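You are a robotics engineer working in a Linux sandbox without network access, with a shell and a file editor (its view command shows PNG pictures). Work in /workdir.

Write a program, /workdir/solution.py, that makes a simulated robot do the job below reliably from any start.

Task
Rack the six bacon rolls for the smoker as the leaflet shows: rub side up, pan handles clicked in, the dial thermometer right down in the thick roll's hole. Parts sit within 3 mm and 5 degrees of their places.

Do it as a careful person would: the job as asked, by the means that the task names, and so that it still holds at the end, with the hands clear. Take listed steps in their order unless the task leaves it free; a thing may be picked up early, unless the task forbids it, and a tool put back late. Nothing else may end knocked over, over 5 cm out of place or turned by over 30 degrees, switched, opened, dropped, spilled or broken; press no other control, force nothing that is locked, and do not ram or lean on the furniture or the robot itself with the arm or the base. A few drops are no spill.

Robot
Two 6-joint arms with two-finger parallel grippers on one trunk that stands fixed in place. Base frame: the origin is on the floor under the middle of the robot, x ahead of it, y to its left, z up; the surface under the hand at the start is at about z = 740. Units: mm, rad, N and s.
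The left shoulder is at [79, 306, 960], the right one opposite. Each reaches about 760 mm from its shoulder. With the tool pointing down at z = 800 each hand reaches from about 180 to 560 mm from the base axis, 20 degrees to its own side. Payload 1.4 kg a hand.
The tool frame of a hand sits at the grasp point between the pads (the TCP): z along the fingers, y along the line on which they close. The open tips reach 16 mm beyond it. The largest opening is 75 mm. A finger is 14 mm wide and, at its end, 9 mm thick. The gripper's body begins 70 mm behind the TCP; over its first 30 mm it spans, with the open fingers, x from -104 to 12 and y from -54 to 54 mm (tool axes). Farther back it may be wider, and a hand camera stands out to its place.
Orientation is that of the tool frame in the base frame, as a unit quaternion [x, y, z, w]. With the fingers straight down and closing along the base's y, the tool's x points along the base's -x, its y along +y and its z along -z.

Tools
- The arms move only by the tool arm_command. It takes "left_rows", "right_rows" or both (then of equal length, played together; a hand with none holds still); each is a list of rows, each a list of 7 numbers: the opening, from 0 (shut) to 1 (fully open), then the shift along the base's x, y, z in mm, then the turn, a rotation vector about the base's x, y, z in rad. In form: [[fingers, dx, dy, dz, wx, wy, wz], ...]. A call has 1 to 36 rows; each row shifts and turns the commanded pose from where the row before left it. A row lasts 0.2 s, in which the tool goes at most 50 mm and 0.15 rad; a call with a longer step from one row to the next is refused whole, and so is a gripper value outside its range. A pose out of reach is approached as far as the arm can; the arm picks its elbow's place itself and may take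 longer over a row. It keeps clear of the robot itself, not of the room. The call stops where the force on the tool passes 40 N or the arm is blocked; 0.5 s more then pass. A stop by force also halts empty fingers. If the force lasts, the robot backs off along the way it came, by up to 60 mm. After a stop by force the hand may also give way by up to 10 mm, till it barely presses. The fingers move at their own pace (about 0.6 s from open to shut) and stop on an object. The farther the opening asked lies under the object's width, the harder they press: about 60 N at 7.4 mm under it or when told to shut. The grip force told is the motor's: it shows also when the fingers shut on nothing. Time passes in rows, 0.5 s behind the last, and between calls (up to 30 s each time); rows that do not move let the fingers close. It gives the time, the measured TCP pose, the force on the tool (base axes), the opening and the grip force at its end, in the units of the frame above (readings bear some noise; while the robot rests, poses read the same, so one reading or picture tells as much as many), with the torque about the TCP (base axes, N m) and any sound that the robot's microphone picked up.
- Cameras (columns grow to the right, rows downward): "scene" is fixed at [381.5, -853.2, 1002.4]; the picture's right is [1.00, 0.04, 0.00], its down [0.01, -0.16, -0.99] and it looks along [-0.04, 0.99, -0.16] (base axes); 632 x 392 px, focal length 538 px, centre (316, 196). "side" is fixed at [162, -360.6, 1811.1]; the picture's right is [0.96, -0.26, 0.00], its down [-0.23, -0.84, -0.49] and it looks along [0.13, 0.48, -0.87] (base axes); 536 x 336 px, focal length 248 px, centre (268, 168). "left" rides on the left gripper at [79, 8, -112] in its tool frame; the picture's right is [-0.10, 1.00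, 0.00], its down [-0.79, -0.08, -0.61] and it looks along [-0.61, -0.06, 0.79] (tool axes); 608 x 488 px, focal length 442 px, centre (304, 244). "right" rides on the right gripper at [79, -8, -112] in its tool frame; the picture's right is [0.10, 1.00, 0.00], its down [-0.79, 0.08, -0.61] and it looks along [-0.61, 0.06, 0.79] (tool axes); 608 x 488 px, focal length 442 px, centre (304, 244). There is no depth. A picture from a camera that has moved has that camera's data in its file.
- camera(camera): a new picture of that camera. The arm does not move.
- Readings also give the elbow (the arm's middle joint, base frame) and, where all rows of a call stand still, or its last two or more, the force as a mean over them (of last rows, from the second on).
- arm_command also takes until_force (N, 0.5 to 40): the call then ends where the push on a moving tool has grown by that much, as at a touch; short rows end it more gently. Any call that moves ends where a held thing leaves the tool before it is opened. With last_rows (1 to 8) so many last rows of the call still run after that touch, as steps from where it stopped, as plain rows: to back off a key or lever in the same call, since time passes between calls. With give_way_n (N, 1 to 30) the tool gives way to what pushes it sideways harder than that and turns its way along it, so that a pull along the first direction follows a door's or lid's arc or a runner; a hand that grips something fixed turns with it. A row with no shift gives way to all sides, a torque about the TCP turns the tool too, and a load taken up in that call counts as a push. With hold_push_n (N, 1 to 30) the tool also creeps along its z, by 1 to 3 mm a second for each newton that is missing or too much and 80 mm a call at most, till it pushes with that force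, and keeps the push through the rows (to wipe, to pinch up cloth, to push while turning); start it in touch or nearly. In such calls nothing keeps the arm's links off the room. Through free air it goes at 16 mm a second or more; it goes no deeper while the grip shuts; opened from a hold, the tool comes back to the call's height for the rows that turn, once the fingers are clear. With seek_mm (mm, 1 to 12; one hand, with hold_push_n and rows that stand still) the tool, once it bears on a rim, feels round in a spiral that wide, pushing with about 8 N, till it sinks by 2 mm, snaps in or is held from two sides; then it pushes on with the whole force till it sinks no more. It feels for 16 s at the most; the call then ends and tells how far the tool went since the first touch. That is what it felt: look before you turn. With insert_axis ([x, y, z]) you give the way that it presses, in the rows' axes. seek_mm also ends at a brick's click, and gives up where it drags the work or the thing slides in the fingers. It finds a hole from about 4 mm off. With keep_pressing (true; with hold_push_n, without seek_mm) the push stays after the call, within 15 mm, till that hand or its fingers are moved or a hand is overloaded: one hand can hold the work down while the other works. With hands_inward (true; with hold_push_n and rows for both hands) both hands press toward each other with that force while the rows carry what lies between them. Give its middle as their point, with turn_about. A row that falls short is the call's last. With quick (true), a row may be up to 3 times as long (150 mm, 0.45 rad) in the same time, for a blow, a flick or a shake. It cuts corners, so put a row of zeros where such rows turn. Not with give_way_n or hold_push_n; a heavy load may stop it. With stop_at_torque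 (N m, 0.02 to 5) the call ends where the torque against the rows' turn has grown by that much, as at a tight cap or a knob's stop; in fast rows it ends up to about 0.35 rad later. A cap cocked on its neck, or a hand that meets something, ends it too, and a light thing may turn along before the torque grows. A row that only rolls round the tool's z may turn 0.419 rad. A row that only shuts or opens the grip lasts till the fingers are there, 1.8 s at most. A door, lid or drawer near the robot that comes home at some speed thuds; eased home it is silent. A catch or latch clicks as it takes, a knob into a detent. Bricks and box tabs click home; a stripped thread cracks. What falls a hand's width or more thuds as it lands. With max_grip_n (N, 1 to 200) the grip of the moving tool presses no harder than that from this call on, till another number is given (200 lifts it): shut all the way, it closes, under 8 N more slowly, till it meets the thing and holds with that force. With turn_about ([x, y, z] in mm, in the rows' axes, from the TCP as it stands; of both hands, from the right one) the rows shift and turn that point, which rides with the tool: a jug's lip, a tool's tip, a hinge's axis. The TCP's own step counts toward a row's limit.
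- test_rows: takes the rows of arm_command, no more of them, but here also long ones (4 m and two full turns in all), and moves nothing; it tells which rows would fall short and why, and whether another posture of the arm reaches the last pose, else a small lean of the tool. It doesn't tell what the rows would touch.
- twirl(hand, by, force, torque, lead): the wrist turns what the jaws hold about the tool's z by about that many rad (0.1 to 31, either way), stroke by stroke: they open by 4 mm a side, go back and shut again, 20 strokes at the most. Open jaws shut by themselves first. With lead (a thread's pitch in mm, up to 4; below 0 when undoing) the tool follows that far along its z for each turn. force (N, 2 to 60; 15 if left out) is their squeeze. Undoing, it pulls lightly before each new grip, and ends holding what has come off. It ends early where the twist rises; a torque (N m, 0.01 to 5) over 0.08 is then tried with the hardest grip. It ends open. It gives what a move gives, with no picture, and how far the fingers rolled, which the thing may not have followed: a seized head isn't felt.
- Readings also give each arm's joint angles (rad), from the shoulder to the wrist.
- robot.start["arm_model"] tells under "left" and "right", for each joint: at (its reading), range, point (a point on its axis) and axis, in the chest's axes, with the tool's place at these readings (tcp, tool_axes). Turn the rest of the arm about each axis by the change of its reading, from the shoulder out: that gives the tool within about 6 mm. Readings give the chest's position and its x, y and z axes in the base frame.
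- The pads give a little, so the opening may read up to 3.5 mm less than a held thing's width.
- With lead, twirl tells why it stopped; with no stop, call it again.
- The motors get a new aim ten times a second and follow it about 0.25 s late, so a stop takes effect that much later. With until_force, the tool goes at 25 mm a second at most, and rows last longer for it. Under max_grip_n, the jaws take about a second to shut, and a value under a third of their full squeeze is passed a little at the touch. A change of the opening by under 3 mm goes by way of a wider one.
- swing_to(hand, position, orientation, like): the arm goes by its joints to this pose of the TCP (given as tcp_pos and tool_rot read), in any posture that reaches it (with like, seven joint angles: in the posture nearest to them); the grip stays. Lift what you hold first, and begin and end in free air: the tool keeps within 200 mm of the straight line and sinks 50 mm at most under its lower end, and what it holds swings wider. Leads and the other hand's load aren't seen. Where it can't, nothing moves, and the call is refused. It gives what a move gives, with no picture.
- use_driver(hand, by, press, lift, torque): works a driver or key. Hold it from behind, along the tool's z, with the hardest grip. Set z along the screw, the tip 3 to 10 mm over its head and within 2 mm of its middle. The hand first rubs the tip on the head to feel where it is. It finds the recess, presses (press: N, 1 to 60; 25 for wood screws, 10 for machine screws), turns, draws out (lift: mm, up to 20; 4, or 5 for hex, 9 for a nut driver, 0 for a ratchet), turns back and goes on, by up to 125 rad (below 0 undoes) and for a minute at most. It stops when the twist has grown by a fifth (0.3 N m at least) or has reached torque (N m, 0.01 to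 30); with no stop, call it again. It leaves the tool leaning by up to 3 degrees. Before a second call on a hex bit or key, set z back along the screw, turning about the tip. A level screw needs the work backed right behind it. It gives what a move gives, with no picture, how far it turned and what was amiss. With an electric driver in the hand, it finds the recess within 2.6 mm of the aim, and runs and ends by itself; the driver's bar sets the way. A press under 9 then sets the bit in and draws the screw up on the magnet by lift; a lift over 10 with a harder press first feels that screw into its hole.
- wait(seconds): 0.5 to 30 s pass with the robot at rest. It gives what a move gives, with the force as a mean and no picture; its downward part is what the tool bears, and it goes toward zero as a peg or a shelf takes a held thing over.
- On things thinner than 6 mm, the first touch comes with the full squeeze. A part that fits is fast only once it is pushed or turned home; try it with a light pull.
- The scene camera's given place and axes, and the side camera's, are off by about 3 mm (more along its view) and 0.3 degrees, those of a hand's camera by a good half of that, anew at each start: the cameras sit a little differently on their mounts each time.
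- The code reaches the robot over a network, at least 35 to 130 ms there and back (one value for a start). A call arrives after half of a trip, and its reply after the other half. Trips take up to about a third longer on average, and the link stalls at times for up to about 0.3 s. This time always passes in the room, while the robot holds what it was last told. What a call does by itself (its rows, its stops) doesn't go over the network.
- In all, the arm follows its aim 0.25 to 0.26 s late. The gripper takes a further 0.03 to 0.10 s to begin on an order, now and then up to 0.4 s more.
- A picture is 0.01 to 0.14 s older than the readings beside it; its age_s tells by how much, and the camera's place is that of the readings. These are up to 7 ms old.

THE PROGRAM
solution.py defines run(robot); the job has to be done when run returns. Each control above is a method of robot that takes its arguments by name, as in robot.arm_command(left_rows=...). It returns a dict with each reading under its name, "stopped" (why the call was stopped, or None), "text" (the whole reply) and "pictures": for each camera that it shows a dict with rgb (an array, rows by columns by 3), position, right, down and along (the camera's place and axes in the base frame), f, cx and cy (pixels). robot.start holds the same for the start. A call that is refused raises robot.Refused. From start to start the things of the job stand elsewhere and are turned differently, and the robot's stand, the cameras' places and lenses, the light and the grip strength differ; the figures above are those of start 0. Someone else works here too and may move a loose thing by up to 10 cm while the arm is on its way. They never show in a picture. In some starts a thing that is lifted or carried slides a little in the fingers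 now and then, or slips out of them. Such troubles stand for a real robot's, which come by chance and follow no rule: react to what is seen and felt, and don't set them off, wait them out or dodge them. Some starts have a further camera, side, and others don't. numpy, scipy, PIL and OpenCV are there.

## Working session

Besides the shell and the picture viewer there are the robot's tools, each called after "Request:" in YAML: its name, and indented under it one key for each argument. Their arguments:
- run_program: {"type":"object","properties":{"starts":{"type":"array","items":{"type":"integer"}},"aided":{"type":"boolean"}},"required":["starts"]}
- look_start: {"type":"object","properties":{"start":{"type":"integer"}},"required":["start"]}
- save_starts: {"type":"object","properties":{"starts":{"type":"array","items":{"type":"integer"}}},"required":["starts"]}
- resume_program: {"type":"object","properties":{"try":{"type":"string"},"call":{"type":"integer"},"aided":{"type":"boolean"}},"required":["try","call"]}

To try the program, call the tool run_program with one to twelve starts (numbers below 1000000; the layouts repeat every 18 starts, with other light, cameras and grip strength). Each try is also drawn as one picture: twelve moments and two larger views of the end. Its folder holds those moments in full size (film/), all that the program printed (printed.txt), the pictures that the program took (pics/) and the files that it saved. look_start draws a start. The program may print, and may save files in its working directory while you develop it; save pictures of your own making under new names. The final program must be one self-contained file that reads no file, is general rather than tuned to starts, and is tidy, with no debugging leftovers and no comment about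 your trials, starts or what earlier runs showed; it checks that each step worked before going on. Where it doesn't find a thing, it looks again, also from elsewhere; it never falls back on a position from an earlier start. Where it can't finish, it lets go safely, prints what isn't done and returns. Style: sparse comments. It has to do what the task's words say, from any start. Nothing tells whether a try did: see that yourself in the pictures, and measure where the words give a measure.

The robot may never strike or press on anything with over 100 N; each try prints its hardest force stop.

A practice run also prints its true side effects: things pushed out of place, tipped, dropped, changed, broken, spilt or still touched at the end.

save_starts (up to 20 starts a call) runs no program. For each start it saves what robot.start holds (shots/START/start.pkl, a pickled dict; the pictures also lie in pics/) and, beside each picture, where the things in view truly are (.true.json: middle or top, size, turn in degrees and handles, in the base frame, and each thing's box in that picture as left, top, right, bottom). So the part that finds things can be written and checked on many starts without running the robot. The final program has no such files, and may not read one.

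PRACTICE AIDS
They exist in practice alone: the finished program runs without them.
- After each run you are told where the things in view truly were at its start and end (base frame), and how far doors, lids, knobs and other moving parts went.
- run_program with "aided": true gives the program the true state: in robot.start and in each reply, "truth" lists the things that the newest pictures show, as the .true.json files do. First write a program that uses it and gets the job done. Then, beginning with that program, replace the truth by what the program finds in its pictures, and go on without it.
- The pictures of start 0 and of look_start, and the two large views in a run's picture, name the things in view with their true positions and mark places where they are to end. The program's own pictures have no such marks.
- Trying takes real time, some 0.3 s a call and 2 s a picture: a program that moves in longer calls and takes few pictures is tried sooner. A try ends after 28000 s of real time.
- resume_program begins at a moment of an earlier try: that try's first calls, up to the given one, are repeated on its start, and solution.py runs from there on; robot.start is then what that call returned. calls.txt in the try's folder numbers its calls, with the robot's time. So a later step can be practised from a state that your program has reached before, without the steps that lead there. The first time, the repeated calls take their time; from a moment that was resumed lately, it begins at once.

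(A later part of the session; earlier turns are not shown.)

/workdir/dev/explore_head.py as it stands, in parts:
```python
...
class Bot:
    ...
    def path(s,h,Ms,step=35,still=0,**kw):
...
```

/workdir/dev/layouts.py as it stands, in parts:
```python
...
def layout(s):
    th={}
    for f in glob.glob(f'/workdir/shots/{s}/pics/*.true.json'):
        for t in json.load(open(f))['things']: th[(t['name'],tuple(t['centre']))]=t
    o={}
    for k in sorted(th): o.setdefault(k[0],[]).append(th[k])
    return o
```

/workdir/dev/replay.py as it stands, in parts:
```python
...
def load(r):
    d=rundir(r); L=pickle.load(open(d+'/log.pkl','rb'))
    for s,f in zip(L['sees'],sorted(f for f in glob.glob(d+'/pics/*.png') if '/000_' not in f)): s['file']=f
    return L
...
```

```bash
cd /workdir && cat src/g_job.py dev/tail.py dev/main.py dev/build.py dev/resume.py dev/replay.py
```

```text
# ---------------------------------------------------------------- the job

ROLLS = (SLIM, THICK)
ROW = 60.4
STEM_DEPTH = 32.5


@dataclass(eq=False)
class Slot:
    name: str
    shape: Shape
    offset: np.ndarray          # in the pan, or for the thermometer in the thick roll


SLOTS = [Slot("far rack", RACK, shift(ROW, 0, PAN_FLOOR)),
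         Slot("near rack", RACK, shift(-ROW, 0, PAN_FLOOR)),
         Slot("far right roll", SLIM, shift(ROW, -78, 36)),
         Slot("far middle roll", SLIM, shift(ROW, 0, 36)),
         Slot("far left roll", SLIM, shift(ROW, 78, 36)),
         Slot("near right roll", SLIM, shift(-ROW, -78, 36)),
         Slot("near left roll", SLIM, shift(-ROW, 78, 36)),
         Slot("thick roll", THICK, shift(-ROW, 0, 41)),
         Slot("thermometer", THERMOMETER, shift(z=HOLE_TOP + 81 - STEM_DEPTH)),
         Slot("left handle", HANDLE, shift(0, 139, 6)),
         Slot("right handle", HANDLE, shift(0, -139, 6))]


class Job(Hands):
    def survey(self):
        world = self.world
        for hand in SIDE:
            self.park(hand)
        self.search(np.array([420, 0]), [PAN])
        self.pan, = world.all(PAN)
        if self.pan.pose[0, 0] < 0:
            world.reframe(self.pan, rz(np.pi))
        # The leaflet leans back behind the pan.
        world.fences.append((np.array([[100, 0, 150, 100, 380, 150, 0]], float),
                             shift(*self.pan.pose[:2, 3], TABLE) @ shift(200) @ ry(.45)))
        for hand, wanted in (("left", ([MEAT_BOARD], ROLLS, [THERMOMETER])),
                             ("right", ([RACK_BOARD], [RACK], [HANDLE]))):
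            before, matched = [], 0
            while matched < 2 and len(before) < 8:
                matched += bool(self.look_at(self.pan, before, [PAN], hands=[hand]))
            self.search(self.pan.pose[:2, 3] + (0, 330 * SIDE[hand]), *wanted)

    # places

    def targets(self, slot):
        if slot.shape is THERMOMETER:
            roll, = self.world.all(THICK)
            return [Place(roll, slot.offset @ M) for M in rz(degrees(0, 345, 15))]
        return [Place(self.pan, slot.offset @ M) for M in HEADINGS[:1 + slot.shape.two_way]]

    def miss(self, thing, slot):
        """How far a thing is off a slot, as a share of what is allowed."""
        far, angle = gap(np.array([p.pose() for p in self.targets(slot)]), self.world.where(thing))
        if slot.shape is THERMOMETER:
            return far.min() / 6
        return np.maximum(far / 3, angle / np.radians(5)).min()

    # skills

    def watch(self, hand, *things):
        """Takes a picture, in which these things must not be missed."""
        seen = self.see(hand)
        for thing in things:
            if not seen.get(thing, True):
                raise Astray(thing)

    def pick(self, thing, hand, grasp, width):
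        world, shape = self.world, thing.shape
        self.fingers[hand] = open_for(width, 14) / FULL_OPENING
        self.travel(hand, backed_off(thing.pose @ grasp, 70))
        for distance, tolerance in ((28, 2), (0, 1.5), (0, 1)):
            self.watch(hand, thing)
            self.settle(hand, backed_off(thing.pose @ grasp, distance), tolerance, pace=8)
        self.set_fingers(hand, 0, max_grip_n=shape.squeeze)
        world.hand_over(thing, hand)
        up = world.where(thing)[:3, 2] if shape in (HANDLE, THERMOMETER) else np.array(UP)
        start = world.tool(hand)
        for height in np.linspace(0, shape.depth + 15, 4)[1:]:
            self.move(hand, pose(p=height * up) @ start, pace=6)
        world.loosen(thing, world.slack(thing, 1) + spread([1] * 3, [.03] * 3))
        self.watch(hand, thing)

    def put(self, thing, place):
        world, shape, hand = self.world, thing.shape, thing.holder
        depth = STEM_DEPTH if shape is THERMOMETER else shape.depth

        def tool(height):
            return place.pose(height) @ inv(world.in_tool(thing))

        self.travel(hand, tool(depth + 30))
        world.loosen(thing, world.slack(thing, .5))
        self.watch(hand, thing, place.anchor)
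        self.settle(hand, tool(depth + 10), 2)
        for _ in range(4):
            self.watch(hand, thing, place.anchor)
            if gap(world.where(thing), place.pose(depth + 4))[0] < .8:
                break
            self.settle(hand, tool(depth + 4), .5)
        for height in np.arange(depth, -13, -4):
            stopped = self.move(hand, tool(height), pace=4, until_force=shape.press)
            if stopped or (inv(place.pose()) @ world.where(thing))[2, 3] > height + 3.5:
                break
        world.loosen(thing, world.slack(thing, .5))
        self.see(hand)
        world.hand_over(thing, None)
        self.set_fingers(hand, self.width(hand) + 11)
        self.move(hand, backed_off(world.tool(hand), 60), pace=10)
        world.loosen(thing, world.slack(thing, .7))
        self.watch(hand, thing)

    def fill(self, slot, placed):
        world = self.world
        plans = [Plan(world, t, self.targets(slot)) for t in world.all(slot.shape)
                 if t not in placed]
        picks = [plan.pick() for plan in plans]
        k = np.argmin([p[0] for p in picks])
        plan, (cost, hand, grasp, width) = plans[k], picks[k]
        if cost == np.inf:
            raise Stuck("cannot reach the " + slot.name)
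        self.pick(plan.thing, hand, grasp, width)
        self.put(plan.thing, plan.put(width)[1])
        return plan.thing

    def assemble(self):
        placed = []
        for slot in SLOTS:
            placed.append(self.fill(slot, placed))


def run(robot):
    job = Job(robot)
    job.survey()
    job.assemble()
    for hand in SIDE:
        job.park(hand)


# ================================================================ development only
import pickle, time, traceback
np.set_printoptions(precision=1, suppress=True, linewidth=200)
NAMES = {'pan': 'blue drip pan', 'rack': 'wire cradle rack', 'slim roll': 'slim bacon roll', 'thick roll': 'thick bacon roll', 'thermometer': 'dial meat thermometer', 'handle': 'red pan handle', 'rack board': 'rack board', 'meat board': 'white meat board'}
MID = {'pan': 15, 'rack': 13.5, 'thermometer': -40.5, 'handle': 41, 'rack board': 18, 'meat board': 40}
LOG = dict(calls=[], sees=[]); MATCHES = []
def note(*a): print(*a, file=open('notes.txt', 'a'))
def snapshot(w):
    return dict(error={h: e.copy() for h, e in w.error.items()}, P=w.P.astype('f8'), joints=dict(w.joints), fences=list(w.fences), things=[(t.shape.name, t.pose.copy(), t.holder, t.lost) for t in w.things])
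def short(t, w): return f"{t.shape.name.replace(' roll','').replace(' board','B').replace('mometer','')}{w.all(t.shape).index(t) if t.shape.count > 1 else ''}"
class Tap:
    def __init__(s, robot): s.r = robot; s.n = 0; s.start = robot.start; s.Refused = robot.Refused; s.truth = None
    def __getattr__(s, name):
        def call(**kw):
            r = getattr(s.r, name)(**kw); s.n += 1
            if name == 'camera': s.truth = r.get('truth'); s.data = r['pictures'][kw['camera']]
            else:
                LOG['calls'].append((s.n, name, kw, {k: v for k, v in r.items() if k not in ('pictures', 'truth')}))
                ex = [l for l in r['text'].split('\n') if not l.startswith(('left_', 'right_', 'chest', 'time', 'left joints', 'right joints', 'stops so far'))]
                h = 'left' if 'left_rows' in kw else 'right'
                if ex: note(f'   #{s.n}', ' | '.join(ex)[:260], 'F', r[h + '_ft_force'])
            return r
        return call
_match = match
def match(picture, shape, guess, *a):
    m = _match(picture, shape, guess, *a); MATCHES.append((shape.name, guess, m and (m.pose, m.quality, m.share))); return m
_see = Hands.see
def see(self, hand, *wanted):
    w = self.world; pre = snapshot(w); MATCHES.clear(); t0 = time.process_time(); seen = _see(self, hand, *wanted); tap = self.robot
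    LOG['sees'].append(dict(n=tap.n, hand=hand, mount=self.mount[hand], pre=pre, post=snapshot(w), width=self.width(hand), truth=tap.truth, matches=list(MATCHES), wanted=[[s.name for s in ss] for ss in wanted], data={k: v for k, v in tap.data.items() if k != 'rgb'}))
    out = []; pan = w.all(PAN); tp = [t for t in tap.truth or [] if t['name'] == NAMES['pan']]
    if tp: tap.pan = shift(*tp[0]['centre'][:2], TABLE) @ rz(np.radians(tp[0]['yaw'] + 90))
    for t, ok in seen.items():
        M = inv(w.camera(hand)) @ w.where(t); ms = [m[2] for m in MATCHES if m[0] == t.shape.name and m[2] and norm(m[2][0][:3, 3] - M[:3, 3]) < 30]
        s = short(t, w) + ('' if ok else '!!') + (f' {max(m[1] for m in ms):.2f}/{ms[-1][2]:.1f}' + '*' * min(len(ms) - 1, 2) if ms else '')
        tr = [u for u in tap.truth or [] if u['name'] == NAMES[t.shape.name]]
        if tr and pan and 'pan' in tap.__dict__ and t.shape is not PAN:
            G = tap.pan @ inv(pan[0].pose)
            if G[0, 0] < 0: G = tap.pan @ rz(np.pi) @ inv(pan[0].pose)
            W = G @ w.where(t) @ shift(z=MID.get(t.shape.name, 0)); u = min(tr, key=lambda u: norm(u['centre'] - W[:3, 3])); e = W[:3, 3] - u['centre']
            per = 180 if t.shape.name in ('rack', 'handle') else 360
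            ey = 0 if t.shape is THERMOMETER else (np.degrees(np.arctan2(W[1, 0], W[0, 0])) - u['yaw'] - 90 + per / 2) % per - per / 2
            et = np.degrees(np.arccos(min(W[2, 2], 1))) - u['tilt']
            if abs(e).max() > 1.3 or abs(ey) > 1.5 or abs(et) > 2.5 or t.holder: s += f' ({e[0]:.1f},{e[1]:.1f},{e[2]:.1f};{ey:.0f},{et:.0f})'
        out.append(s)
    note(f' #{tap.n} {hand[0]} {time.process_time() - t0:.1f}s', ', '.join(out)); return seen
Hands.see = see
def vd(M): v = untwist(M); return np.r_[v[:3], np.degrees(v[3:])]
def traced(name, say):
    f = getattr(Job, name)
    def g(self, *a, **k):
        note(name.upper(), say(self, *a, **k)); return f(self, *a, **k)
    setattr(Job, name, g)
traced('fill', lambda s, slot, *a: slot.name)
traced('pick', lambda s, t, h, g, w: f'{short(t, s.world)} {h} w={w:.0f} at {t.pose[:3, 3]} z={(t.pose @ g)[:3, 2].round(2).tolist()} y={(t.pose @ g)[:3, 1].round(2).tolist()}')
traced('put', lambda s, t, p: f'{short(t, s.world)} w={s.width(t.holder)} final={p.final} at {p.pose()[:3, 3]} z={(p.pose() @ inv(s.world.in_tool(t)))[:3, 2].round(2).tolist()} intool {s.world.in_tool(t)[:3, 3]}')
_put = Job.put
def put(self, t, p):
    self.robot.cur = (t, p, self)
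    try: return _put(self, t, p)
    finally: self.robot.cur = None; note('  => off', vd(inv(p.pose()) @ self.world.where(t)))
Job.put = put
_move = Hands.move
def move(self, hand, tool, *a, **k):
    r = _move(self, hand, tool, *a, **k); cur = self.robot.__dict__.get('cur')
    if cur and cur[0].holder: note(f'     m#{self.robot.n}', vd(inv(cur[1].pose()) @ self.world.where(cur[0])), 'F', self.reply[hand + '_ft_force'])
    return r
Hands.move = move
_run = run
def run(robot):
    try: _run(Tap(robot))
    except Exception: print(traceback.format_exc())
    pickle.dump(LOG, open('log.pkl', 'wb'))
"""Racks six bacon rolls in the drip pan, sets the thermometer and clicks in the handles.

Known shapes are matched to the hand cameras' pictures. A Kalman filter turns the matches into
poses of the things and into corrections of the arms' readings. Units: mm, rad, N.
"""
import itertools
import re
from dataclasses import dataclass, field

import cv2
import numpy as np
from scipy.ndimage import gaussian_filter1d, maximum_filter1d
from scipy.spatial.transform import Rotation

TABLE = 740.0
SIDE = {"left": 1, "right": -1}
FULL_OPENING = 75.0


class Stuck(Exception):
    """The job cannot go on."""


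# ---------------------------------------------------------------- poses (4 x 4, or stacks of them)

def pose(R=np.eye(3), p=(0, 0, 0)):
    R, p = np.asarray(R, float), np.asarray(p, float)
    M = np.zeros(np.broadcast_shapes(R.shape[:-2], p.shape[:-1]) + (4, 4))
    M[..., :3, :3], M[..., :3, 3], M[..., 3, 3] = R, p, 1
    return M


def shift(x=0, y=0, z=0):
    return pose(p=(x, y, z))


def turn(axis, angle):
    i, j = (axis + 1) % 3, (axis + 2) % 3
    M = pose(p=np.zeros(np.shape(angle) + (3,)))
    M[..., i, i] = M[..., j, j] = np.cos(angle)
    M[..., j, i], M[..., i, j] = np.sin(angle), -np.sin(angle)
    return M


def rx(angle):
    return turn(0, angle)


def ry(angle):
    return turn(1, angle)


def rz(angle):
    return turn(2, angle)


def degrees(first, last, step):
    return np.radians(np.arange(first, last + step / 2, step))


def inv(M):
    R = M[..., :3, :3].swapaxes(-1, -2)
    return pose(R, -(R @ M[..., :3, 3:])[..., 0])


def apply(M, points):
    return points @ M[..., :3, :3].swapaxes(-1, -2) + M[..., None, :3, 3]


def chain(*stacks):
    """All products of one pose from each stack."""
    out = np.eye(4)[None]
    for stack in stacks:
        out = (out[:, None] @ np.reshape(stack, (-1, 4, 4))).reshape(-1, 4, 4)
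    return out


def twist(v):
    v = np.array(v, float)
    return pose(Rotation.from_rotvec(v[..., 3:]).as_matrix(), v[..., :3])


def untwist(M):
    return np.concatenate([M[..., :3, 3], Rotation.from_matrix(M[..., :3, :3]).as_rotvec()], -1)


def adjoint(M):
    R = M[:3, :3]
    return np.block([[R, np.cross(M[:3, 3], R.T).T], [np.zeros((3, 3)), R]])


def gap(A, B):
    """Distance and angle between two poses."""
    v = untwist(inv(A) @ B)
    return norm(v[..., :3]), norm(v[..., 3:])


def norm(v):
    return np.linalg.norm(v, axis=-1)


def unit(v):
    return v / np.maximum(norm(v), 1e-9)[..., None]


def ramp(x, low, high):
    return np.clip((x - low) / (high - low), 0, 1)


def grid(*axes):
    return np.array(list(itertools.product(*axes)), float)


def spread(*sigmas):
    return np.diag(np.square(np.hstack(sigmas), dtype=float))


# ---------------------------------------------------------------- the arms

DOWN = ry(np.pi)
JOINT_LOW = np.array([-2.58, -1.536, 0.38, -1.536, -1.536, -2.059])
JOINT_HIGH = np.array([2.58, 2.059, 3.054, 1.536, 1.536, 2.059])
WRIST_TO_TCP = (43.8, 0, 166.4)
CAMERA = {hand: pose(p=(79, 7.7 * s, -112.4)) @ rz(s * 0.0974) @ ry(-0.6585) @ rz(np.pi / 2)
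          for hand, s in SIDE.items()}


def shoulder(hand):
    return np.array([60, 300 * SIDE[hand], 960.0])


def forward(hand, q):
    q = np.moveaxis(q, -1, 0)
    return (shift(*shoulder(hand)) @ rz(q[0]) @ shift(20) @ ry(q[1]) @ shift(z=264) @ ry(q[2])
            @ shift(-60, 0, 245) @ ry(q[3]) @ shift(z=73.9) @ rx(q[4]) @ rz(q[5])
            @ shift(*WRIST_TO_TCP))


def backward(hand, M):
    """Joint angles for tool poses; out of reach, the elbow's angle falls below its limit."""
    wrist = M[..., :3, 3] - M[..., :3, :3] @ WRIST_TO_TCP - shoulder(hand)
    q0 = np.arctan2(wrist[..., 1], wrist[..., 0])
    A = rz(-q0) @ M
    pitch = np.arctan2(A[..., 0, 2], A[..., 2, 2]) % (2 * np.pi)
    r = norm(wrist[..., :2]) - 20 - 73.9 * np.sin(pitch)
    z = wrist[..., 2] - 73.9 * np.cos(pitch)
    upper, fore = 264, np.hypot(245, 60)
    c = (r * r + z * z - upper ** 2 - fore ** 2) / (2 * upper * fore)
    bend = np.arccos(np.clip(c, -1, 1))
    q1 = np.arctan2(r, z) - np.arctan2(fore * np.sin(bend), upper + fore * np.cos(bend))
< truncated lines 367-1468 >
            clear = world.clearance(apply(tools, body))
            gone = norm(tools[:, None, :3, 3] - tools[[0, -1], :3, 3])
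            spare = (clear - np.minimum((clear[[0, -1]] - 1 + gone / 6).min(1), 24)).min()
            if best is None or spare > best[0]:
                best = spare, q
            if spare >= 0:
                break
        if self.follow(hand, forward(hand, best[1][1:]), 26 if world.held(hand) else 38):
            raise Mishap("the arm met something")

    def park(self, hand):
        self.swing(hand, backward(hand, PARKED[hand]))
        self.parked.add(hand)

    def see(self, hand, *wanted):
        """Takes a picture, follows up the known things, and searches it for the wanted shapes."""
        data = self.robot.camera(camera=hand)["pictures"][hand]
        self.world.moved(hand, backward(hand, camera_pose(data) @ inv(self.mount[hand])))
        picture = Picture(data, hand, self.width(hand))
        seen = self.world.track(picture) if self.world.sure_of(hand) else {}
        for shapes in wanted:
            self.world.discover(picture, shapes, seen)
        return seen

    def look(self, hands, target, points, weights, distances, before):
        """Goes where a camera sees the most of the weighted points, from a new side if it can."""
        world, best = self.world, None
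        for hand in hands:
            lens = Lens(self.robot.start["pictures"][hand], hand, self.width(hand))
            tools = vantages(hand, target, distances)
            q = world.joints_for(hand, tools)
            ok = joint_room(q) > .1
            if ok.any():
                body = apply(tools[ok], self.body(hand))
                ok[ok] = (world.clearance(body) > 29) & (body[..., 2].min(1) > TABLE + 125)
            if not ok.any():
                continue
            tools, q = tools[ok], q[ok]
            X = apply(inv(tools @ CAMERA[hand]), points)
            steep = ((tools @ CAMERA[hand])[:, 2:3, 3] - points[:, 2]) / norm(X)
            shown = lens.shows(X, 12) * ramp(-X[..., 2], -750, -400) * ramp(steep, .35, .8)
            score = shown @ weights / weights.sum() * (1 - .04 * norm(q - world.joints[hand]))
            score *= (300 / norm(X).mean(1)) ** .3
            for old in before:
                far, angle = gap(old, tools)
                score *= 1 - .8 * np.exp(-(far / 150) ** 2 - (angle / .7) ** 2)
            k = score.argmax()
            if best is None or score[k] > best[0]:
                best = score[k], hand, tools[k], shown[k]
        if best is None:
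            return None, np.zeros(len(points))
        _, hand, tool, shown = best
        self.travel(hand, tool)
        before.append(tool)
        return hand, shown

    def look_at(self, thing, before, *wanted, hands=None):
        M = self.world.where(thing)
        points = apply(M, thing.shape.hull)
        size = np.ptp(thing.shape.hull, axis=0).max()
        for hand in hands or sorted(SIDE, key=lambda h: (h in self.parked, -SIDE[h] * M[1, 3])):
            if self.look([hand], points.mean(0), points, np.ones(len(points)),
                         np.array([160, 210, 260]) + .6 * size, before)[0]:
                return self.see(hand, *wanted).get(thing)
        return None

    def search(self, near, *wanted):
        """Looks over the table from a spot outward till all things of these shapes are known."""
        def missing():
            return [s for shapes in wanted for s in shapes
                    if sum(not t.lost for t in self.world.all(s)) < s.count]

        cells = grid(np.arange(180, 720, 30), np.arange(-660, 680, 30), [TABLE + 25])
        weights = 1 / (1 + (norm(cells[:, :2] - near[:2]) / 170) ** 4)
        before = []
        for _ in range(16):
            if not missing():
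                return
            crowd = np.exp(-(norm(cells[:, None] - cells) / 110) ** 2) @ weights
            target = cells[crowd.argmax()]
            hands = [h for h in SIDE if SIDE[h] * target[1] > -150 and self.world.sure_of(h)]
            hand, shown = self.look(hands or list(SIDE), target, cells, weights, (330, 420), before)
            weights *= 1 - .8 * np.maximum(shown, .3 * (norm(cells - target) < 80))
            if hand:
                self.see(hand, *[shapes for shapes in wanted if set(shapes) & set(missing())])
        if missing():
            raise Stuck("not found: " + ", ".join(s.name for s in missing()))


# ---------------------------------------------------------------- the job

ROLLS = (SLIM, THICK)
ROW = 60.4
STEM_DEPTH = 32.5


@dataclass(eq=False)
class Slot:
    name: str
    shape: Shape
    offset: np.ndarray          # in the pan, or for the thermometer in the thick roll


SLOTS = [Slot("far rack", RACK, shift(ROW, 0, PAN_FLOOR)),
         Slot("near rack", RACK, shift(-ROW, 0, PAN_FLOOR)),
         Slot("far right roll", SLIM, shift(ROW, -78, 36)),
         Slot("far middle roll", SLIM, shift(ROW, 0, 36)),
         Slot("far left roll", SLIM, shift(ROW, 78, 36)),
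         Slot("near right roll", SLIM, shift(-ROW, -78, 36)),
         Slot("near left roll", SLIM, shift(-ROW, 78, 36)),
         Slot("thick roll", THICK, shift(-ROW, 0, 41)),
         Slot("thermometer", THERMOMETER, shift(z=HOLE_TOP + 81 - STEM_DEPTH)),
         Slot("left handle", HANDLE, shift(0, 139, 6)),
         Slot("right handle", HANDLE, shift(0, -139, 6))]


class Job(Hands):
    def survey(self):
        world = self.world
        for hand in SIDE:
            self.park(hand)
        self.search(np.array([420, 0]), [PAN])
        self.pan, = world.all(PAN)
        if self.pan.pose[0, 0] < 0:
            world.reframe(self.pan, rz(np.pi))
        # The leaflet leans back behind the pan.
        world.fences.append((np.array([[100, 0, 150, 100, 380, 150, 0]], float),
                             shift(*self.pan.pose[:2, 3], TABLE) @ shift(200) @ ry(.45)))
        for hand, wanted in (("left", ([MEAT_BOARD], ROLLS, [THERMOMETER])),
                             ("right", ([RACK_BOARD], [RACK], [HANDLE]))):
            before, matched = [], 0
            while matched < 2 and len(before) < 8:
                matched += bool(self.look_at(self.pan, before, [PAN], hands=[hand]))
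            self.search(self.pan.pose[:2, 3] + (0, 330 * SIDE[hand]), *wanted)

    # places

    def targets(self, slot):
        if slot.shape is THERMOMETER:
            roll, = self.world.all(THICK)
            return [Place(roll, slot.offset @ M) for M in rz(degrees(0, 345, 15))]
        return [Place(self.pan, slot.offset @ M) for M in HEADINGS[:1 + slot.shape.two_way]]

    def miss(self, thing, slot):
        """How far a thing is off a slot, as a share of what is allowed."""
        far, angle = gap(np.array([p.pose() for p in self.targets(slot)]), self.world.where(thing))
        if slot.shape is THERMOMETER:
            return far.min() / 6
        return np.maximum(far / 3, angle / np.radians(5)).min()

    # skills

    def watch(self, hand, *things):
        """Takes a picture, in which these things must not be missed."""
        seen = self.see(hand)
        for thing in things:
            if not seen.get(thing, True):
                raise Astray(thing)

    def pick(self, thing, hand, grasp, width):
        world, shape = self.world, thing.shape
        self.fingers[hand] = open_for(width, 14) / FULL_OPENING
        self.travel(hand, backed_off(thing.pose @ grasp, 70))
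        for distance, tolerance in ((28, 2), (0, 1.5), (0, 1)):
            self.watch(hand, thing)
            self.settle(hand, backed_off(thing.pose @ grasp, distance), tolerance, pace=8)
        self.set_fingers(hand, 0, max_grip_n=shape.squeeze)
        world.hand_over(thing, hand)
        up = world.where(thing)[:3, 2] if shape in (HANDLE, THERMOMETER) else np.array(UP)
        start = world.tool(hand)
        for height in np.linspace(0, shape.depth + 15, 4)[1:]:
            self.move(hand, pose(p=height * up) @ start, pace=6)
        world.loosen(thing, world.slack(thing, 1) + spread([1] * 3, [.03] * 3))
        self.watch(hand, thing)

    def put(self, thing, place):
        world, shape, hand = self.world, thing.shape, thing.holder
        depth = STEM_DEPTH if shape is THERMOMETER else shape.depth

        def tool(height):
            return place.pose(height) @ inv(world.in_tool(thing))

        self.travel(hand, tool(depth + 30))
        world.loosen(thing, world.slack(thing, .5))
        self.watch(hand, thing, place.anchor)
        self.settle(hand, tool(depth + 10), 2)
        for _ in range(4):
            self.watch(hand, thing, place.anchor)
            if gap(world.where(thing), place.pose(depth + 4))[0] < .8:
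                break
            self.settle(hand, tool(depth + 4), .5)
        for height in np.arange(depth, -13, -4):
            stopped = self.move(hand, tool(height), pace=4, until_force=shape.press)
            if stopped or (inv(place.pose()) @ world.where(thing))[2, 3] > height + 3.5:
                break
        world.loosen(thing, world.slack(thing, .5))
        self.see(hand)
        world.hand_over(thing, None)
        self.set_fingers(hand, self.width(hand) + 11)
        self.move(hand, backed_off(world.tool(hand), 60), pace=10)
        world.loosen(thing, world.slack(thing, .7))
        self.watch(hand, thing)

    def fill(self, slot, placed):
        world = self.world
        plans = [Plan(world, t, self.targets(slot)) for t in world.all(slot.shape)
                 if t not in placed]
        picks = [plan.pick() for plan in plans]
        k = np.argmin([p[0] for p in picks])
        plan, (cost, hand, grasp, width) = plans[k], picks[k]
        if cost == np.inf:
            raise Stuck("cannot reach the " + slot.name)
        self.pick(plan.thing, hand, grasp, width)
        self.put(plan.thing, plan.put(width)[1])
        return plan.thing

    def assemble(self):
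        placed = []
        for slot in SLOTS:
            placed.append(self.fill(slot, placed))


def run(robot):
    job = Job(robot)
    job.survey()
    job.assemble()
    for hand in SIDE:
        job.park(hand)
import sys,glob
def source(parts=None):
    s=''.join(open(f).read() for f in sorted(glob.glob('/workdir/src/*.py')))
    return s.replace('@@ROLL@@',open('/workdir/dev/roll.txt').read().strip())
if __name__=='__main__':
    s=source(); open('/workdir/dev/main.py','w').write(s)
    open('/workdir/solution.py','w').write(s+''.join(open(f).read() for f in sys.argv[1:]))
"""python dev/resume.py RUN CALL [body.py]: solution.py that goes on from an arm call of a run"""
import sys,pickle,base64,zlib,glob,build
run,call=sys.argv[1],int(sys.argv[2]); L=pickle.load(open(glob.glob(f'/workdir/runs/{run}*')[0]+'/log.pkl','rb'))
s=[s for s in L['sees'] if s['n']<=call][-1]; lens={}; mount={}
for u in L['sees']: lens[u['hand']]=u['data']; mount[u['hand']]=u.get('mount')
fing={}
for n,name,kw,r in L['calls']:
    if n<=call:
        for h in ('left','right'):
            if h+'_rows' in kw: fing[h]=kw[h+'_rows'][-1][0]
blob=base64.b64encode(zlib.compress(pickle.dumps((s['post'],lens,mount,fing)))).decode()
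body=open(sys.argv[3]).read() if len(sys.argv)>3 else 'def body(job): job.finish()\n'
open('/workdir/solution.py','w').write(build.source()+open('/workdir/dev/tail.py').read()+f'''
BLOB="{blob}"
{body}
def _run(robot):
    import base64,zlib
    s,lens,mount,fing=pickle.loads(zlib.decompress(base64.b64decode(BLOB)))
    robot.start=dict(robot.start,pictures={{h:dict(lens[h],rgb=np.zeros((488,608,3),np.uint8)) for h in SIDE}})
    job=Job(robot); w=job.world; job.mount={{h:CAMERA[h] if mount[h] is None else mount[h] for h in SIDE}}; job.fingers.update(fing)
    SH={{s.name:s for s in (PAN,RACK_BOARD,MEAT_BOARD,RACK,HANDLE,THERMOMETER,SLIM,THICK)}}
    w.error,w.P,w.fences=s['error'],s['P'].astype(float),list(s['fences'])
    w.things=[Thing(SH[n],M.copy(),54+6*i+np.arange(6),holder=h,lost=l) for i,(n,M,h,l) in enumerate(s['things'])]
    for t in w.things:
        if t.holder: t.width=job.width(t.holder)
    job.pan,=w.all(PAN); body(job)
''')
import sys,pickle,glob,os,time; sys.path.insert(0,'/workdir/dev')
import build; open('/workdir/dev/main.py','w').write(build.source())
import main; from main import *
from util import mont,draw,vecd
np.set_printoptions(precision=2,suppress=True,linewidth=200)
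SH={s.name:s for s in (PAN,RACK_BOARD,MEAT_BOARD,RACK,HANDLE,THERMOMETER,SLIM,THICK)}
NAMES = {'pan': 'blue drip pan', 'rack': 'wire cradle rack', 'slim roll': 'slim bacon roll', 'thick roll': 'thick bacon roll', 'thermometer': 'dial meat thermometer', 'handle': 'red pan handle', 'rack board': 'rack board', 'meat board': 'white meat board'}
MID = {'pan': 15, 'rack': 13.5, 'thermometer': -40.5, 'handle': 41, 'rack board': 18, 'meat board': 40}
def rundir(r): return glob.glob(f'/workdir/runs/{r}*')[0]
def load(r):
    d=rundir(r); L=pickle.load(open(d+'/log.pkl','rb'))
    for s,f in zip(L['sees'],sorted(f for f in glob.glob(d+'/pics/*.png') if '/000_' not in f)): s['file']=f
    return L
def restore(s):
    w=World(); w.error={h:e.copy() for h,e in s['error'].items()}; w.P=s['P'].astype(float); w.joints=dict(s['joints']); w.fences=list(s['fences'])
    w.things=[Thing(SH[n],M.copy(),54+6*i+np.arange(6),holder=h,lost=l) for i,(n,M,h,l) in enumerate(s['things'])]; return w
def data(s): return dict(s['data'],rgb=np.ascontiguousarray(cv2.imread(s['file'])[...,::-1]))
def pic(s): return Picture(data(s),s['hand'],s['width'])
def readq(s):
    d=s['data']; u,_,v=np.linalg.svd(np.c_[d['right'],d['down'],d['along']]); return backward(s['hand'],pose(u@v,d['position'])@inv(s.get('mount',CAMERA[s['hand']])))
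NOB=(np.zeros((0,4,4)),np.zeros((0,3)))
def paint(im,p,shape,M,blockers=NOB,col=(0,255,0),sc=1):
    v=View(p,shape,M,blockers,6)
    if v.empty: return
    X=apply(M,v.edges[:,:3]); uv=p.project(X); al=unit(p.project(apply(M,v.edges[:,:3]+v.edges[:,3:6]*.1))-uv); n=al[:,::-1]*(1,-1); w=v.edges[:,15]*p.f/X[:,2]
    for k in range(len(uv)):
        for s in ((-1,1) if w[k]>0 else (0,)): draw(im,np.array([uv[k]+s*w[k]*n[k]+u*al[k]*1.5 for u in (-1,1)]),col,sc)
def overlay(s,w=None,sc=1):
    w=w or restore(s['post']); p=pic(s); im=cv2.imread(s['file']); im=cv2.resize(im,None,fx=sc,fy=sc,interpolation=cv2.INTER_CUBIC)
    for t in w.things:
        M=w.in_camera(t,s['hand'])[0]
        if not t.lost and p.shows(apply(M,t.shape.hull)).any(): paint(im,p,t.shape,M,w.blockers(s['hand'],t),(0,255,255) if t.holder else (0,255,0),sc)
    return im
def byn(L,n): return next(s for s in L['sees'] if s['n']==n)
if __name__=='__main__':
    ims=[];lab=[];sc=float(os.environ.get('SC',.8)); raw=os.environ.get('RAW')
    for a in sys.argv[1:]:
        r,ns=a.split(':'); L=load(r)
        for n in ns.split(','): s=byn(L,int(n)); ims.append(cv2.imread(s['file'])[:410] if raw else overlay(s)[:410]); lab.append(r+':'+n)
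    mont(ims,min(len(ims),int(os.environ.get('C',3))),sc=sc,labels=lab)
```

```bash
cd /workdir && cat dev/layouts.py dev/ed.py dev/util.py; ls; ls runs; python - <<'E'
import json,glob
f=sorted(glob.glob('shots/15/pics/*.true.json'))
print(f)
d=json.load(open(f[0]))
print(json.dumps(d)[:2500])
E
```

```text
import json,glob
def layout(s):
    th={}
    for f in glob.glob(f'/workdir/shots/{s}/pics/*.true.json'):
        for t in json.load(open(f))['things']: th[(t['name'],tuple(t['centre']))]=t
    o={}
    for k in sorted(th): o.setdefault(k[0],[]).append(th[k])
    return o
def sub(f,*pairs):
    f='/workdir/src/'+f if '/' not in f else f; s=open(f).read()
    for a,b in zip(pairs[::2],pairs[1::2]):
        assert s.count(a)==1,(f,s.count(a),a[:70]); s=s.replace(a,b)
    open(f,'w').write(s)
def between(f,a,b,new):
    f='/workdir/src/'+f if '/' not in f else f; s=open(f).read(); i=s.index(a); j=s.index(b,i) if b else len(s); open(f,'w').write(s[:i]+new+s[j:])
import sys,pickle,cv2,numpy as np
sys.path.insert(0,'/workdir/dev')
from kin0 import *
np.set_printoptions(precision=2,suppress=True,linewidth=170)
def camT(p):
    R=np.c_[p['right'],p['down'],p['along']]; u,_,v=np.linalg.svd(R); return T(u@v,p['position'])
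def proj(C,X,p):
    Y=(np.asarray(X,float)-C[:3,3])@C[:3,:3]
    return Y[...,:2]/np.maximum(Y[...,2:],1)*p['f']+(p['cx']-.5,p['cy']-.5)
def tf(M,X): return np.asarray(X,float)@M[:3,:3].T+M[:3,3]
def rect(x,y,z): return np.array([[-x,-y,z],[x,-y,z],[x,y,z],[-x,y,z],[-x,-y,z]],float)
def draw(im,uv,col=(0,255,0),sc=1):
    cv2.polylines(im,[np.round(np.clip((uv+.5)*sc-.5,-1e4,1e4)*16).astype(np.int32)],False,col,1,cv2.LINE_AA,4)
def bgr(p,sc=1):
    im=np.ascontiguousarray(p['rgb'][...,::-1])
    return im if sc==1 else cv2.resize(im,None,fx=sc,fy=sc,interpolation=cv2.INTER_CUBIC)
def mont(ims,cols,out='/workdir/tmp/m.png',sc=1,rot=True,labels=None):
    o=[]
    for i,im in enumerate(ims):
        im=im[::-1,::-1].copy() if rot else im.copy()
        if sc!=1: im=cv2.resize(im,None,fx=sc,fy=sc,interpolation=cv2.INTER_AREA if sc<1 else cv2.INTER_CUBIC)
        cv2.putText(im,str(labels[i]) if labels is not None else str(i),(4,16),0,.55,(0,255,255),1); o.append(im)
    while len(o)%cols: o.append(np.zeros_like(o[0]))
    cv2.imwrite(out,np.vstack([np.hstack(o[i:i+cols]) for i in range(0,len(o),cols)]))
def se3(v): return T(Rot.from_rotvec(v[3:]).as_matrix(),v[:3])
def vec(M): return np.r_[M[:3,3],Rot.from_matrix(M[:3,:3]).as_rotvec()]
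def vecd(M): return np.r_[M[:3,3],np.degrees(Rot.from_matrix(M[:3,:3]).as_rotvec())]
dev
pics
runs
shots
solution.py
src
start0
tmp
002_start4
003_start0
005_start4
006_start3
007_start3
008_start13
008_start15
009_start0
009_start12
009_start3
010_start0
010_start12
010_start16
010_start3
011_start4
012_start4
013_start4
014_start4
015_start4
['shots/15/pics/000_left.true.json', 'shots/15/pics/000_right.true.json', 'shots/15/pics/000_scene.true.json', 'shots/15/pics/000_side.true.json']
{"time_s": 0.0, "things": [{"name": "blue drip pan", "centre": [415.0, -8.0, 755.0], "size": [293.0, 246.0, 30.0], "yaw": -90.0, "tilt": 0, "foot_top_z": [740.0, 770.0], "box": [0, 69, 162, 319]}, {"name": "wire cradle rack", "centre": [320.0, -324.0, 763.0], "size": [242.0, 114.0, 27.0], "yaw": -91.0, "tilt": 0, "foot_top_z": [750.0, 777.0]}, {"name": "wire cradle rack", "centre": [458.0, -328.0, 763.0], "size": [242.0, 114.0, 27.0], "yaw": -91.0, "tilt": 0, "foot_top_z": [750.0, 777.0]}, {"name": "slim bacon roll", "centre": [361.0, 416.0, 768.0], "size": [43.0, 102.0, 36.0], "yaw": 19.0, "tilt": 0, "foot_top_z": [750.0, 786.0], "box": [393, 85, 534, 176]}, {"name": "slim bacon roll", "centre": [316.0, 317.0, 768.0], "size": [43.0, 102.0, 36.0], "yaw": -98.0, "tilt": 0, "foot_top_z": [750.0, 786.0], "box": [314, 0, 385, 151]}, {"name": "slim bacon roll", "centre": [312.0, 235.0, 768.0], "size": [43.0, 102.0, 36.0], "yaw": -94.0, "tilt": 0, "foot_top_z": [750.0, 786.0], "box": [201, 0, 270, 155]}, {"name": "slim bacon roll", "centre": [446.0, 224.0, 768.0], "size": [43.0, 102.0, 36.0], "yaw": -97.0, "tilt": 0, "foot_top_z": [750.0, 786.0], "box": [224, 166, 275, 278]}, {"name": "slim bacon roll", "centre": [454.0, 302.0, 768.0], "size": [43.0, 102.0, 36.0], "yaw": -92.0, "tilt": 0, "foot_top_z":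 [750.0, 786.0], "box": [308, 168, 358, 277]}, {"name": "thick bacon roll", "centre": [502.0, 415.0, 773.0], "size": [54.0, 108.0, 46.0], "yaw": 132.0, "tilt": 0, "foot_top_z": [750.0, 796.0], "box": [398, 223, 424, 279]}, {"name": "dial meat thermometer", "centre": [552.0, 178.0, 765.0], "size": [47.0, 47.0, 81.0], "yaw": 86.0, "tilt": 94, "foot_top_z": [736.0, 795.0], "box": [208, 286, 228, 350]}, {"name": "red pan handle", "centre": [556.0, -255.0, 795.0], "size": [19.0, 92.0, 82.0], "yaw": -1.0, "tilt": 0, "foot_top_z": [754.0, 835.0]}, {"name": "red pan handle", "centre": [552.0, -405.0, 795.0], "size": [19.0, 92.0, 82.0], "yaw": -1.0, "tilt": 0, "foot_top_z": [754.0, 835.0]}, {"name": "rack board", "centre": [418.0, -327.0, 758.0], "size": [280.0, 330.0, 36.0], "yaw": -91.0, "tilt": 0, "foot_top_z": [740.0, 776.0]}, {"name": "white meat board", "centre": [418.0, 308.0, 780.0], "size": [245.0, 330.0, 80.0], "yaw": -95.0, "tilt": 0, "foot_top_z": [740.0, 820.0], "box": [179, 0, 512, 357]}]}
```

```bash
cd /workdir && python - <<'E'
import sys; sys.path.insert(0,'dev')
from layouts import layout
for s in range(18):
    o=layout(s)
    def f(n): return ' '.join(f"({t['centre'][0]:.0f},{t['centre'][1]:.0f},{t['centre'][2]-740:.0f};{(t['yaw']+90+180)%360-180:.0f}"+(f"/{t['tilt']}" if t['tilt']>3 else '')+")" for t in o.get(n,[]))
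    print(s,'P',f('blue drip pan'),'MB',f('white meat board'),'RB',f('rack board'),'T',f('dial meat thermometer'),'K',f('thick bacon roll'))
    print('    S',f('slim bacon roll'),'R',f('wire cradle rack'),'H',f('red pan handle'))
E
```

```text
0 P (415,92,15;0) MB (430,392,40;0) RB (420,-238,18;1) T (565,302,58;0) K (541,547,27;12/39)
    S (328,392,28;-3) (331,310,28;1) (339,527,26;80/11) (465,310,28;-2) (467,389,28;3) R (322,-240,23;1) (460,-237,23;1) H (555,-160,55;91) (558,-310,55;91)
1 P (415,42,15;0) MB (430,342,40;0) RB (425,-274,18;0) T (565,252,58;0) K (488,501,27;26/24)
    S (295,459,28;11) (328,342,28;-3) (331,260,28;1) (465,260,28;-2) (467,339,28;3) R (327,-275,23;0) (465,-274,23;0) H (561,-198,55;90) (562,-348,55;90)
2 P (365,42,15;0) MB (382,343,40;0) RB (376,-296,18;0) T (517,253,58;0) K (463,483,30;-84/9)
    S (265,459,28;-54) (280,342,28;-3) (283,260,28;1) (417,261,28;-2) (419,340,28;3) R (278,-297,23;0) (416,-296,23;0) H (512,-220,55;90) (513,-370,55;90)
3 P (315,42,15;0) MB (310,345,40;-2) RB (328,-266,18;1) T (442,250,58;-2) K (353,423,33;-3)
    S (208,266,28;-1) (208,348,28;-5) (229,455,28;78) (342,262,28;-4) (347,341,28;1) R (230,-267,23;1) (368,-265,23;1) H (463,-189,55;91) (465,-339,55;91)
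4 P (365,42,15;0) MB (378,344,40;1) RB (377,-309,18;1) T (515,256,58;1) K (417,424,33;0)
    S (276,342,28;-2) (281,260,28;2) (285,416,28;20) (415,262,28;-1) (415,341,28;4) R (279,-311,23;1) (417,-308,23;1) H (511,-230,55;91) (515,-380,55;91)
5 P (365,-58,15;0) MB (408,280,40;0) RB (376,-403,18;2) T (542,189,58;0) K (493,426,29;-145/10)
    S (298,426,24;47/10) (306,281,28;-3) (308,199,28;1) (442,198,28;-2) (445,277,28;3) R (279,-406,23;2) (416,-401,23;2) H (510,-323,55;92) (515,-473,55;92)
6 P (415,92,15;0) MB (426,406,40;-3) RB (417,-220,18;-4) T (557,310,58;-3) K (518,523,33;86)
    S (323,328,28;-2) (324,410,28;-6) (330,492,28;-1) (457,322,28;-5) (463,401,28;0) R (319,-214,23;-4) (457,-223,23;-4) H (548,-304,55;86) (558,-154,55;86)
7 P (365,-58,15;0) MB (364,272,40;2) RB (369,-401,18;0) T (502,187,58;2) K (401,353,33;1)
    S (262,268,28;-1) (268,186,28;3) (279,406,26;-89/10) (401,270,28;5) (402,191,28;0) R (271,-401,23;0) (409,-401,23;0) H (505,-477,55;90) (506,-327,55;90)
8 P (465,-8,15;0) MB (457,300,40;0) RB  T (592,210,58;0) K (538,448,29;59/8)
    S (349,398,28;-4) (355,301,28;-3) (358,219,28;1) (492,218,28;-2) (494,297,28;3) R (367,-349,23;2) (504,-344,23;2) H (598,-267,55;92) (603,-416,55;92)
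9 P (465,-8,15;0) MB (480,292,40;0) RB  T (615,202,58;0) K (520,372,33;-1)
    S (378,292,28;-3) (381,210,28;1) (383,428,25;-146/14) (515,210,28;-2) (517,289,28;3) R (374,-340,23;-3) (511,-347,23;-3) H (604,-426,55;87) (611,-277,55;87)
10 P (365,42,15;0) MB (367,358,40;-3) RB (370,-277,18;3) T (497,261,58;-3) K (441,513,23;-17)
    S (264,283,28;-2) (266,365,28;-6) (272,446,28;-1) (397,274,28;-5) (404,353,28;0) R (272,-282,23;3) (410,-275,23;3) H (502,-196,55;93) (509,-346,55;93)
11 P (515,42,15;0) MB (527,342,40;2) RB (510,-285,18;1) T (665,258,58;2) K (582,487,30;87/9)
    S (391,451,28;27) (425,338,28;-1) (431,256,28;3) (564,341,28;5) (565,262,28;0) R (413,-287,23;1) (550,-285,23;1) H (645,-208,55;91) (648,-358,55;91)
12 P (415,-8,15;0) MB (423,317,40;2) RB (432,-312,18;0) T (561,232,58;2) K (527,493,27;173/77)
    S (321,313,28;-1) (327,231,28;3) (347,488,20;78) (460,315,28;5) (461,236,28;0) R (334,-313,23;0) (472,-312,23;0) H (568,-387,55;90) (568,-237,55;90)
13 P (415,-58,15;0) MB (424,265,40;-1) RB (421,-376,18;1) T (558,174,58;-1) K (488,369,33;-11)
    S (322,266,28;-4) (324,184,28;0) (345,360,28;56) (458,183,28;-3) (461,262,28;2) R (323,-377,23;1) (461,-375,23;1) H (556,-299,55;91) (558,-449,55;91)
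14 P (465,42,15;0) MB (470,359,40;-2) RB (470,-267,18;1) T (602,265,58;-2) K (540,522,27;33/21)
    S (341,449,28;169) (368,281,28;-1) (368,363,28;-5) (502,276,28;-4) (507,355,28;1) R (372,-270,23;1) (510,-266,23;1) H (604,-189,55;91) (608,-339,55;91)
15 P (415,-8,15;0) MB (418,308,40;-5) RB (418,-327,18;-1) T (552,178,25;176/94) K (502,415,33;-138)
    S (312,235,28;-4) (316,317,28;-8) (361,416,28;109) (446,224,28;-7) (454,302,28;-2) R (320,-324,23;-1) (458,-328,23;-1) H (552,-405,55;89) (556,-255,55;89)
16 P (515,92,15;0) MB (515,397,40;3) RB (513,-262,18;1) T (654,314,58;3) K (619,575,27;-13/77)
    S (397,522,27;-110/12) (413,392,28;0) (420,311,28;4) (552,396,28;6) (554,317,28;1) R (415,-264,23;1) (553,-262,23;1) H (647,-185,55;91) (650,-335,55;91)
17 P (415,-8,15;0) MB (417,296,40;-5) RB (427,-317,18;3) T (544,195,58;-5) K (507,400,33;-76)
    S (311,222,28;-4) (315,304,28;-8) (359,409,28;84) (445,211,28;-7) (453,290,28;-2) R (329,-322,23;3) (467,-315,23;3) H (560,-236,55;93) (566,-386,55;93)
```

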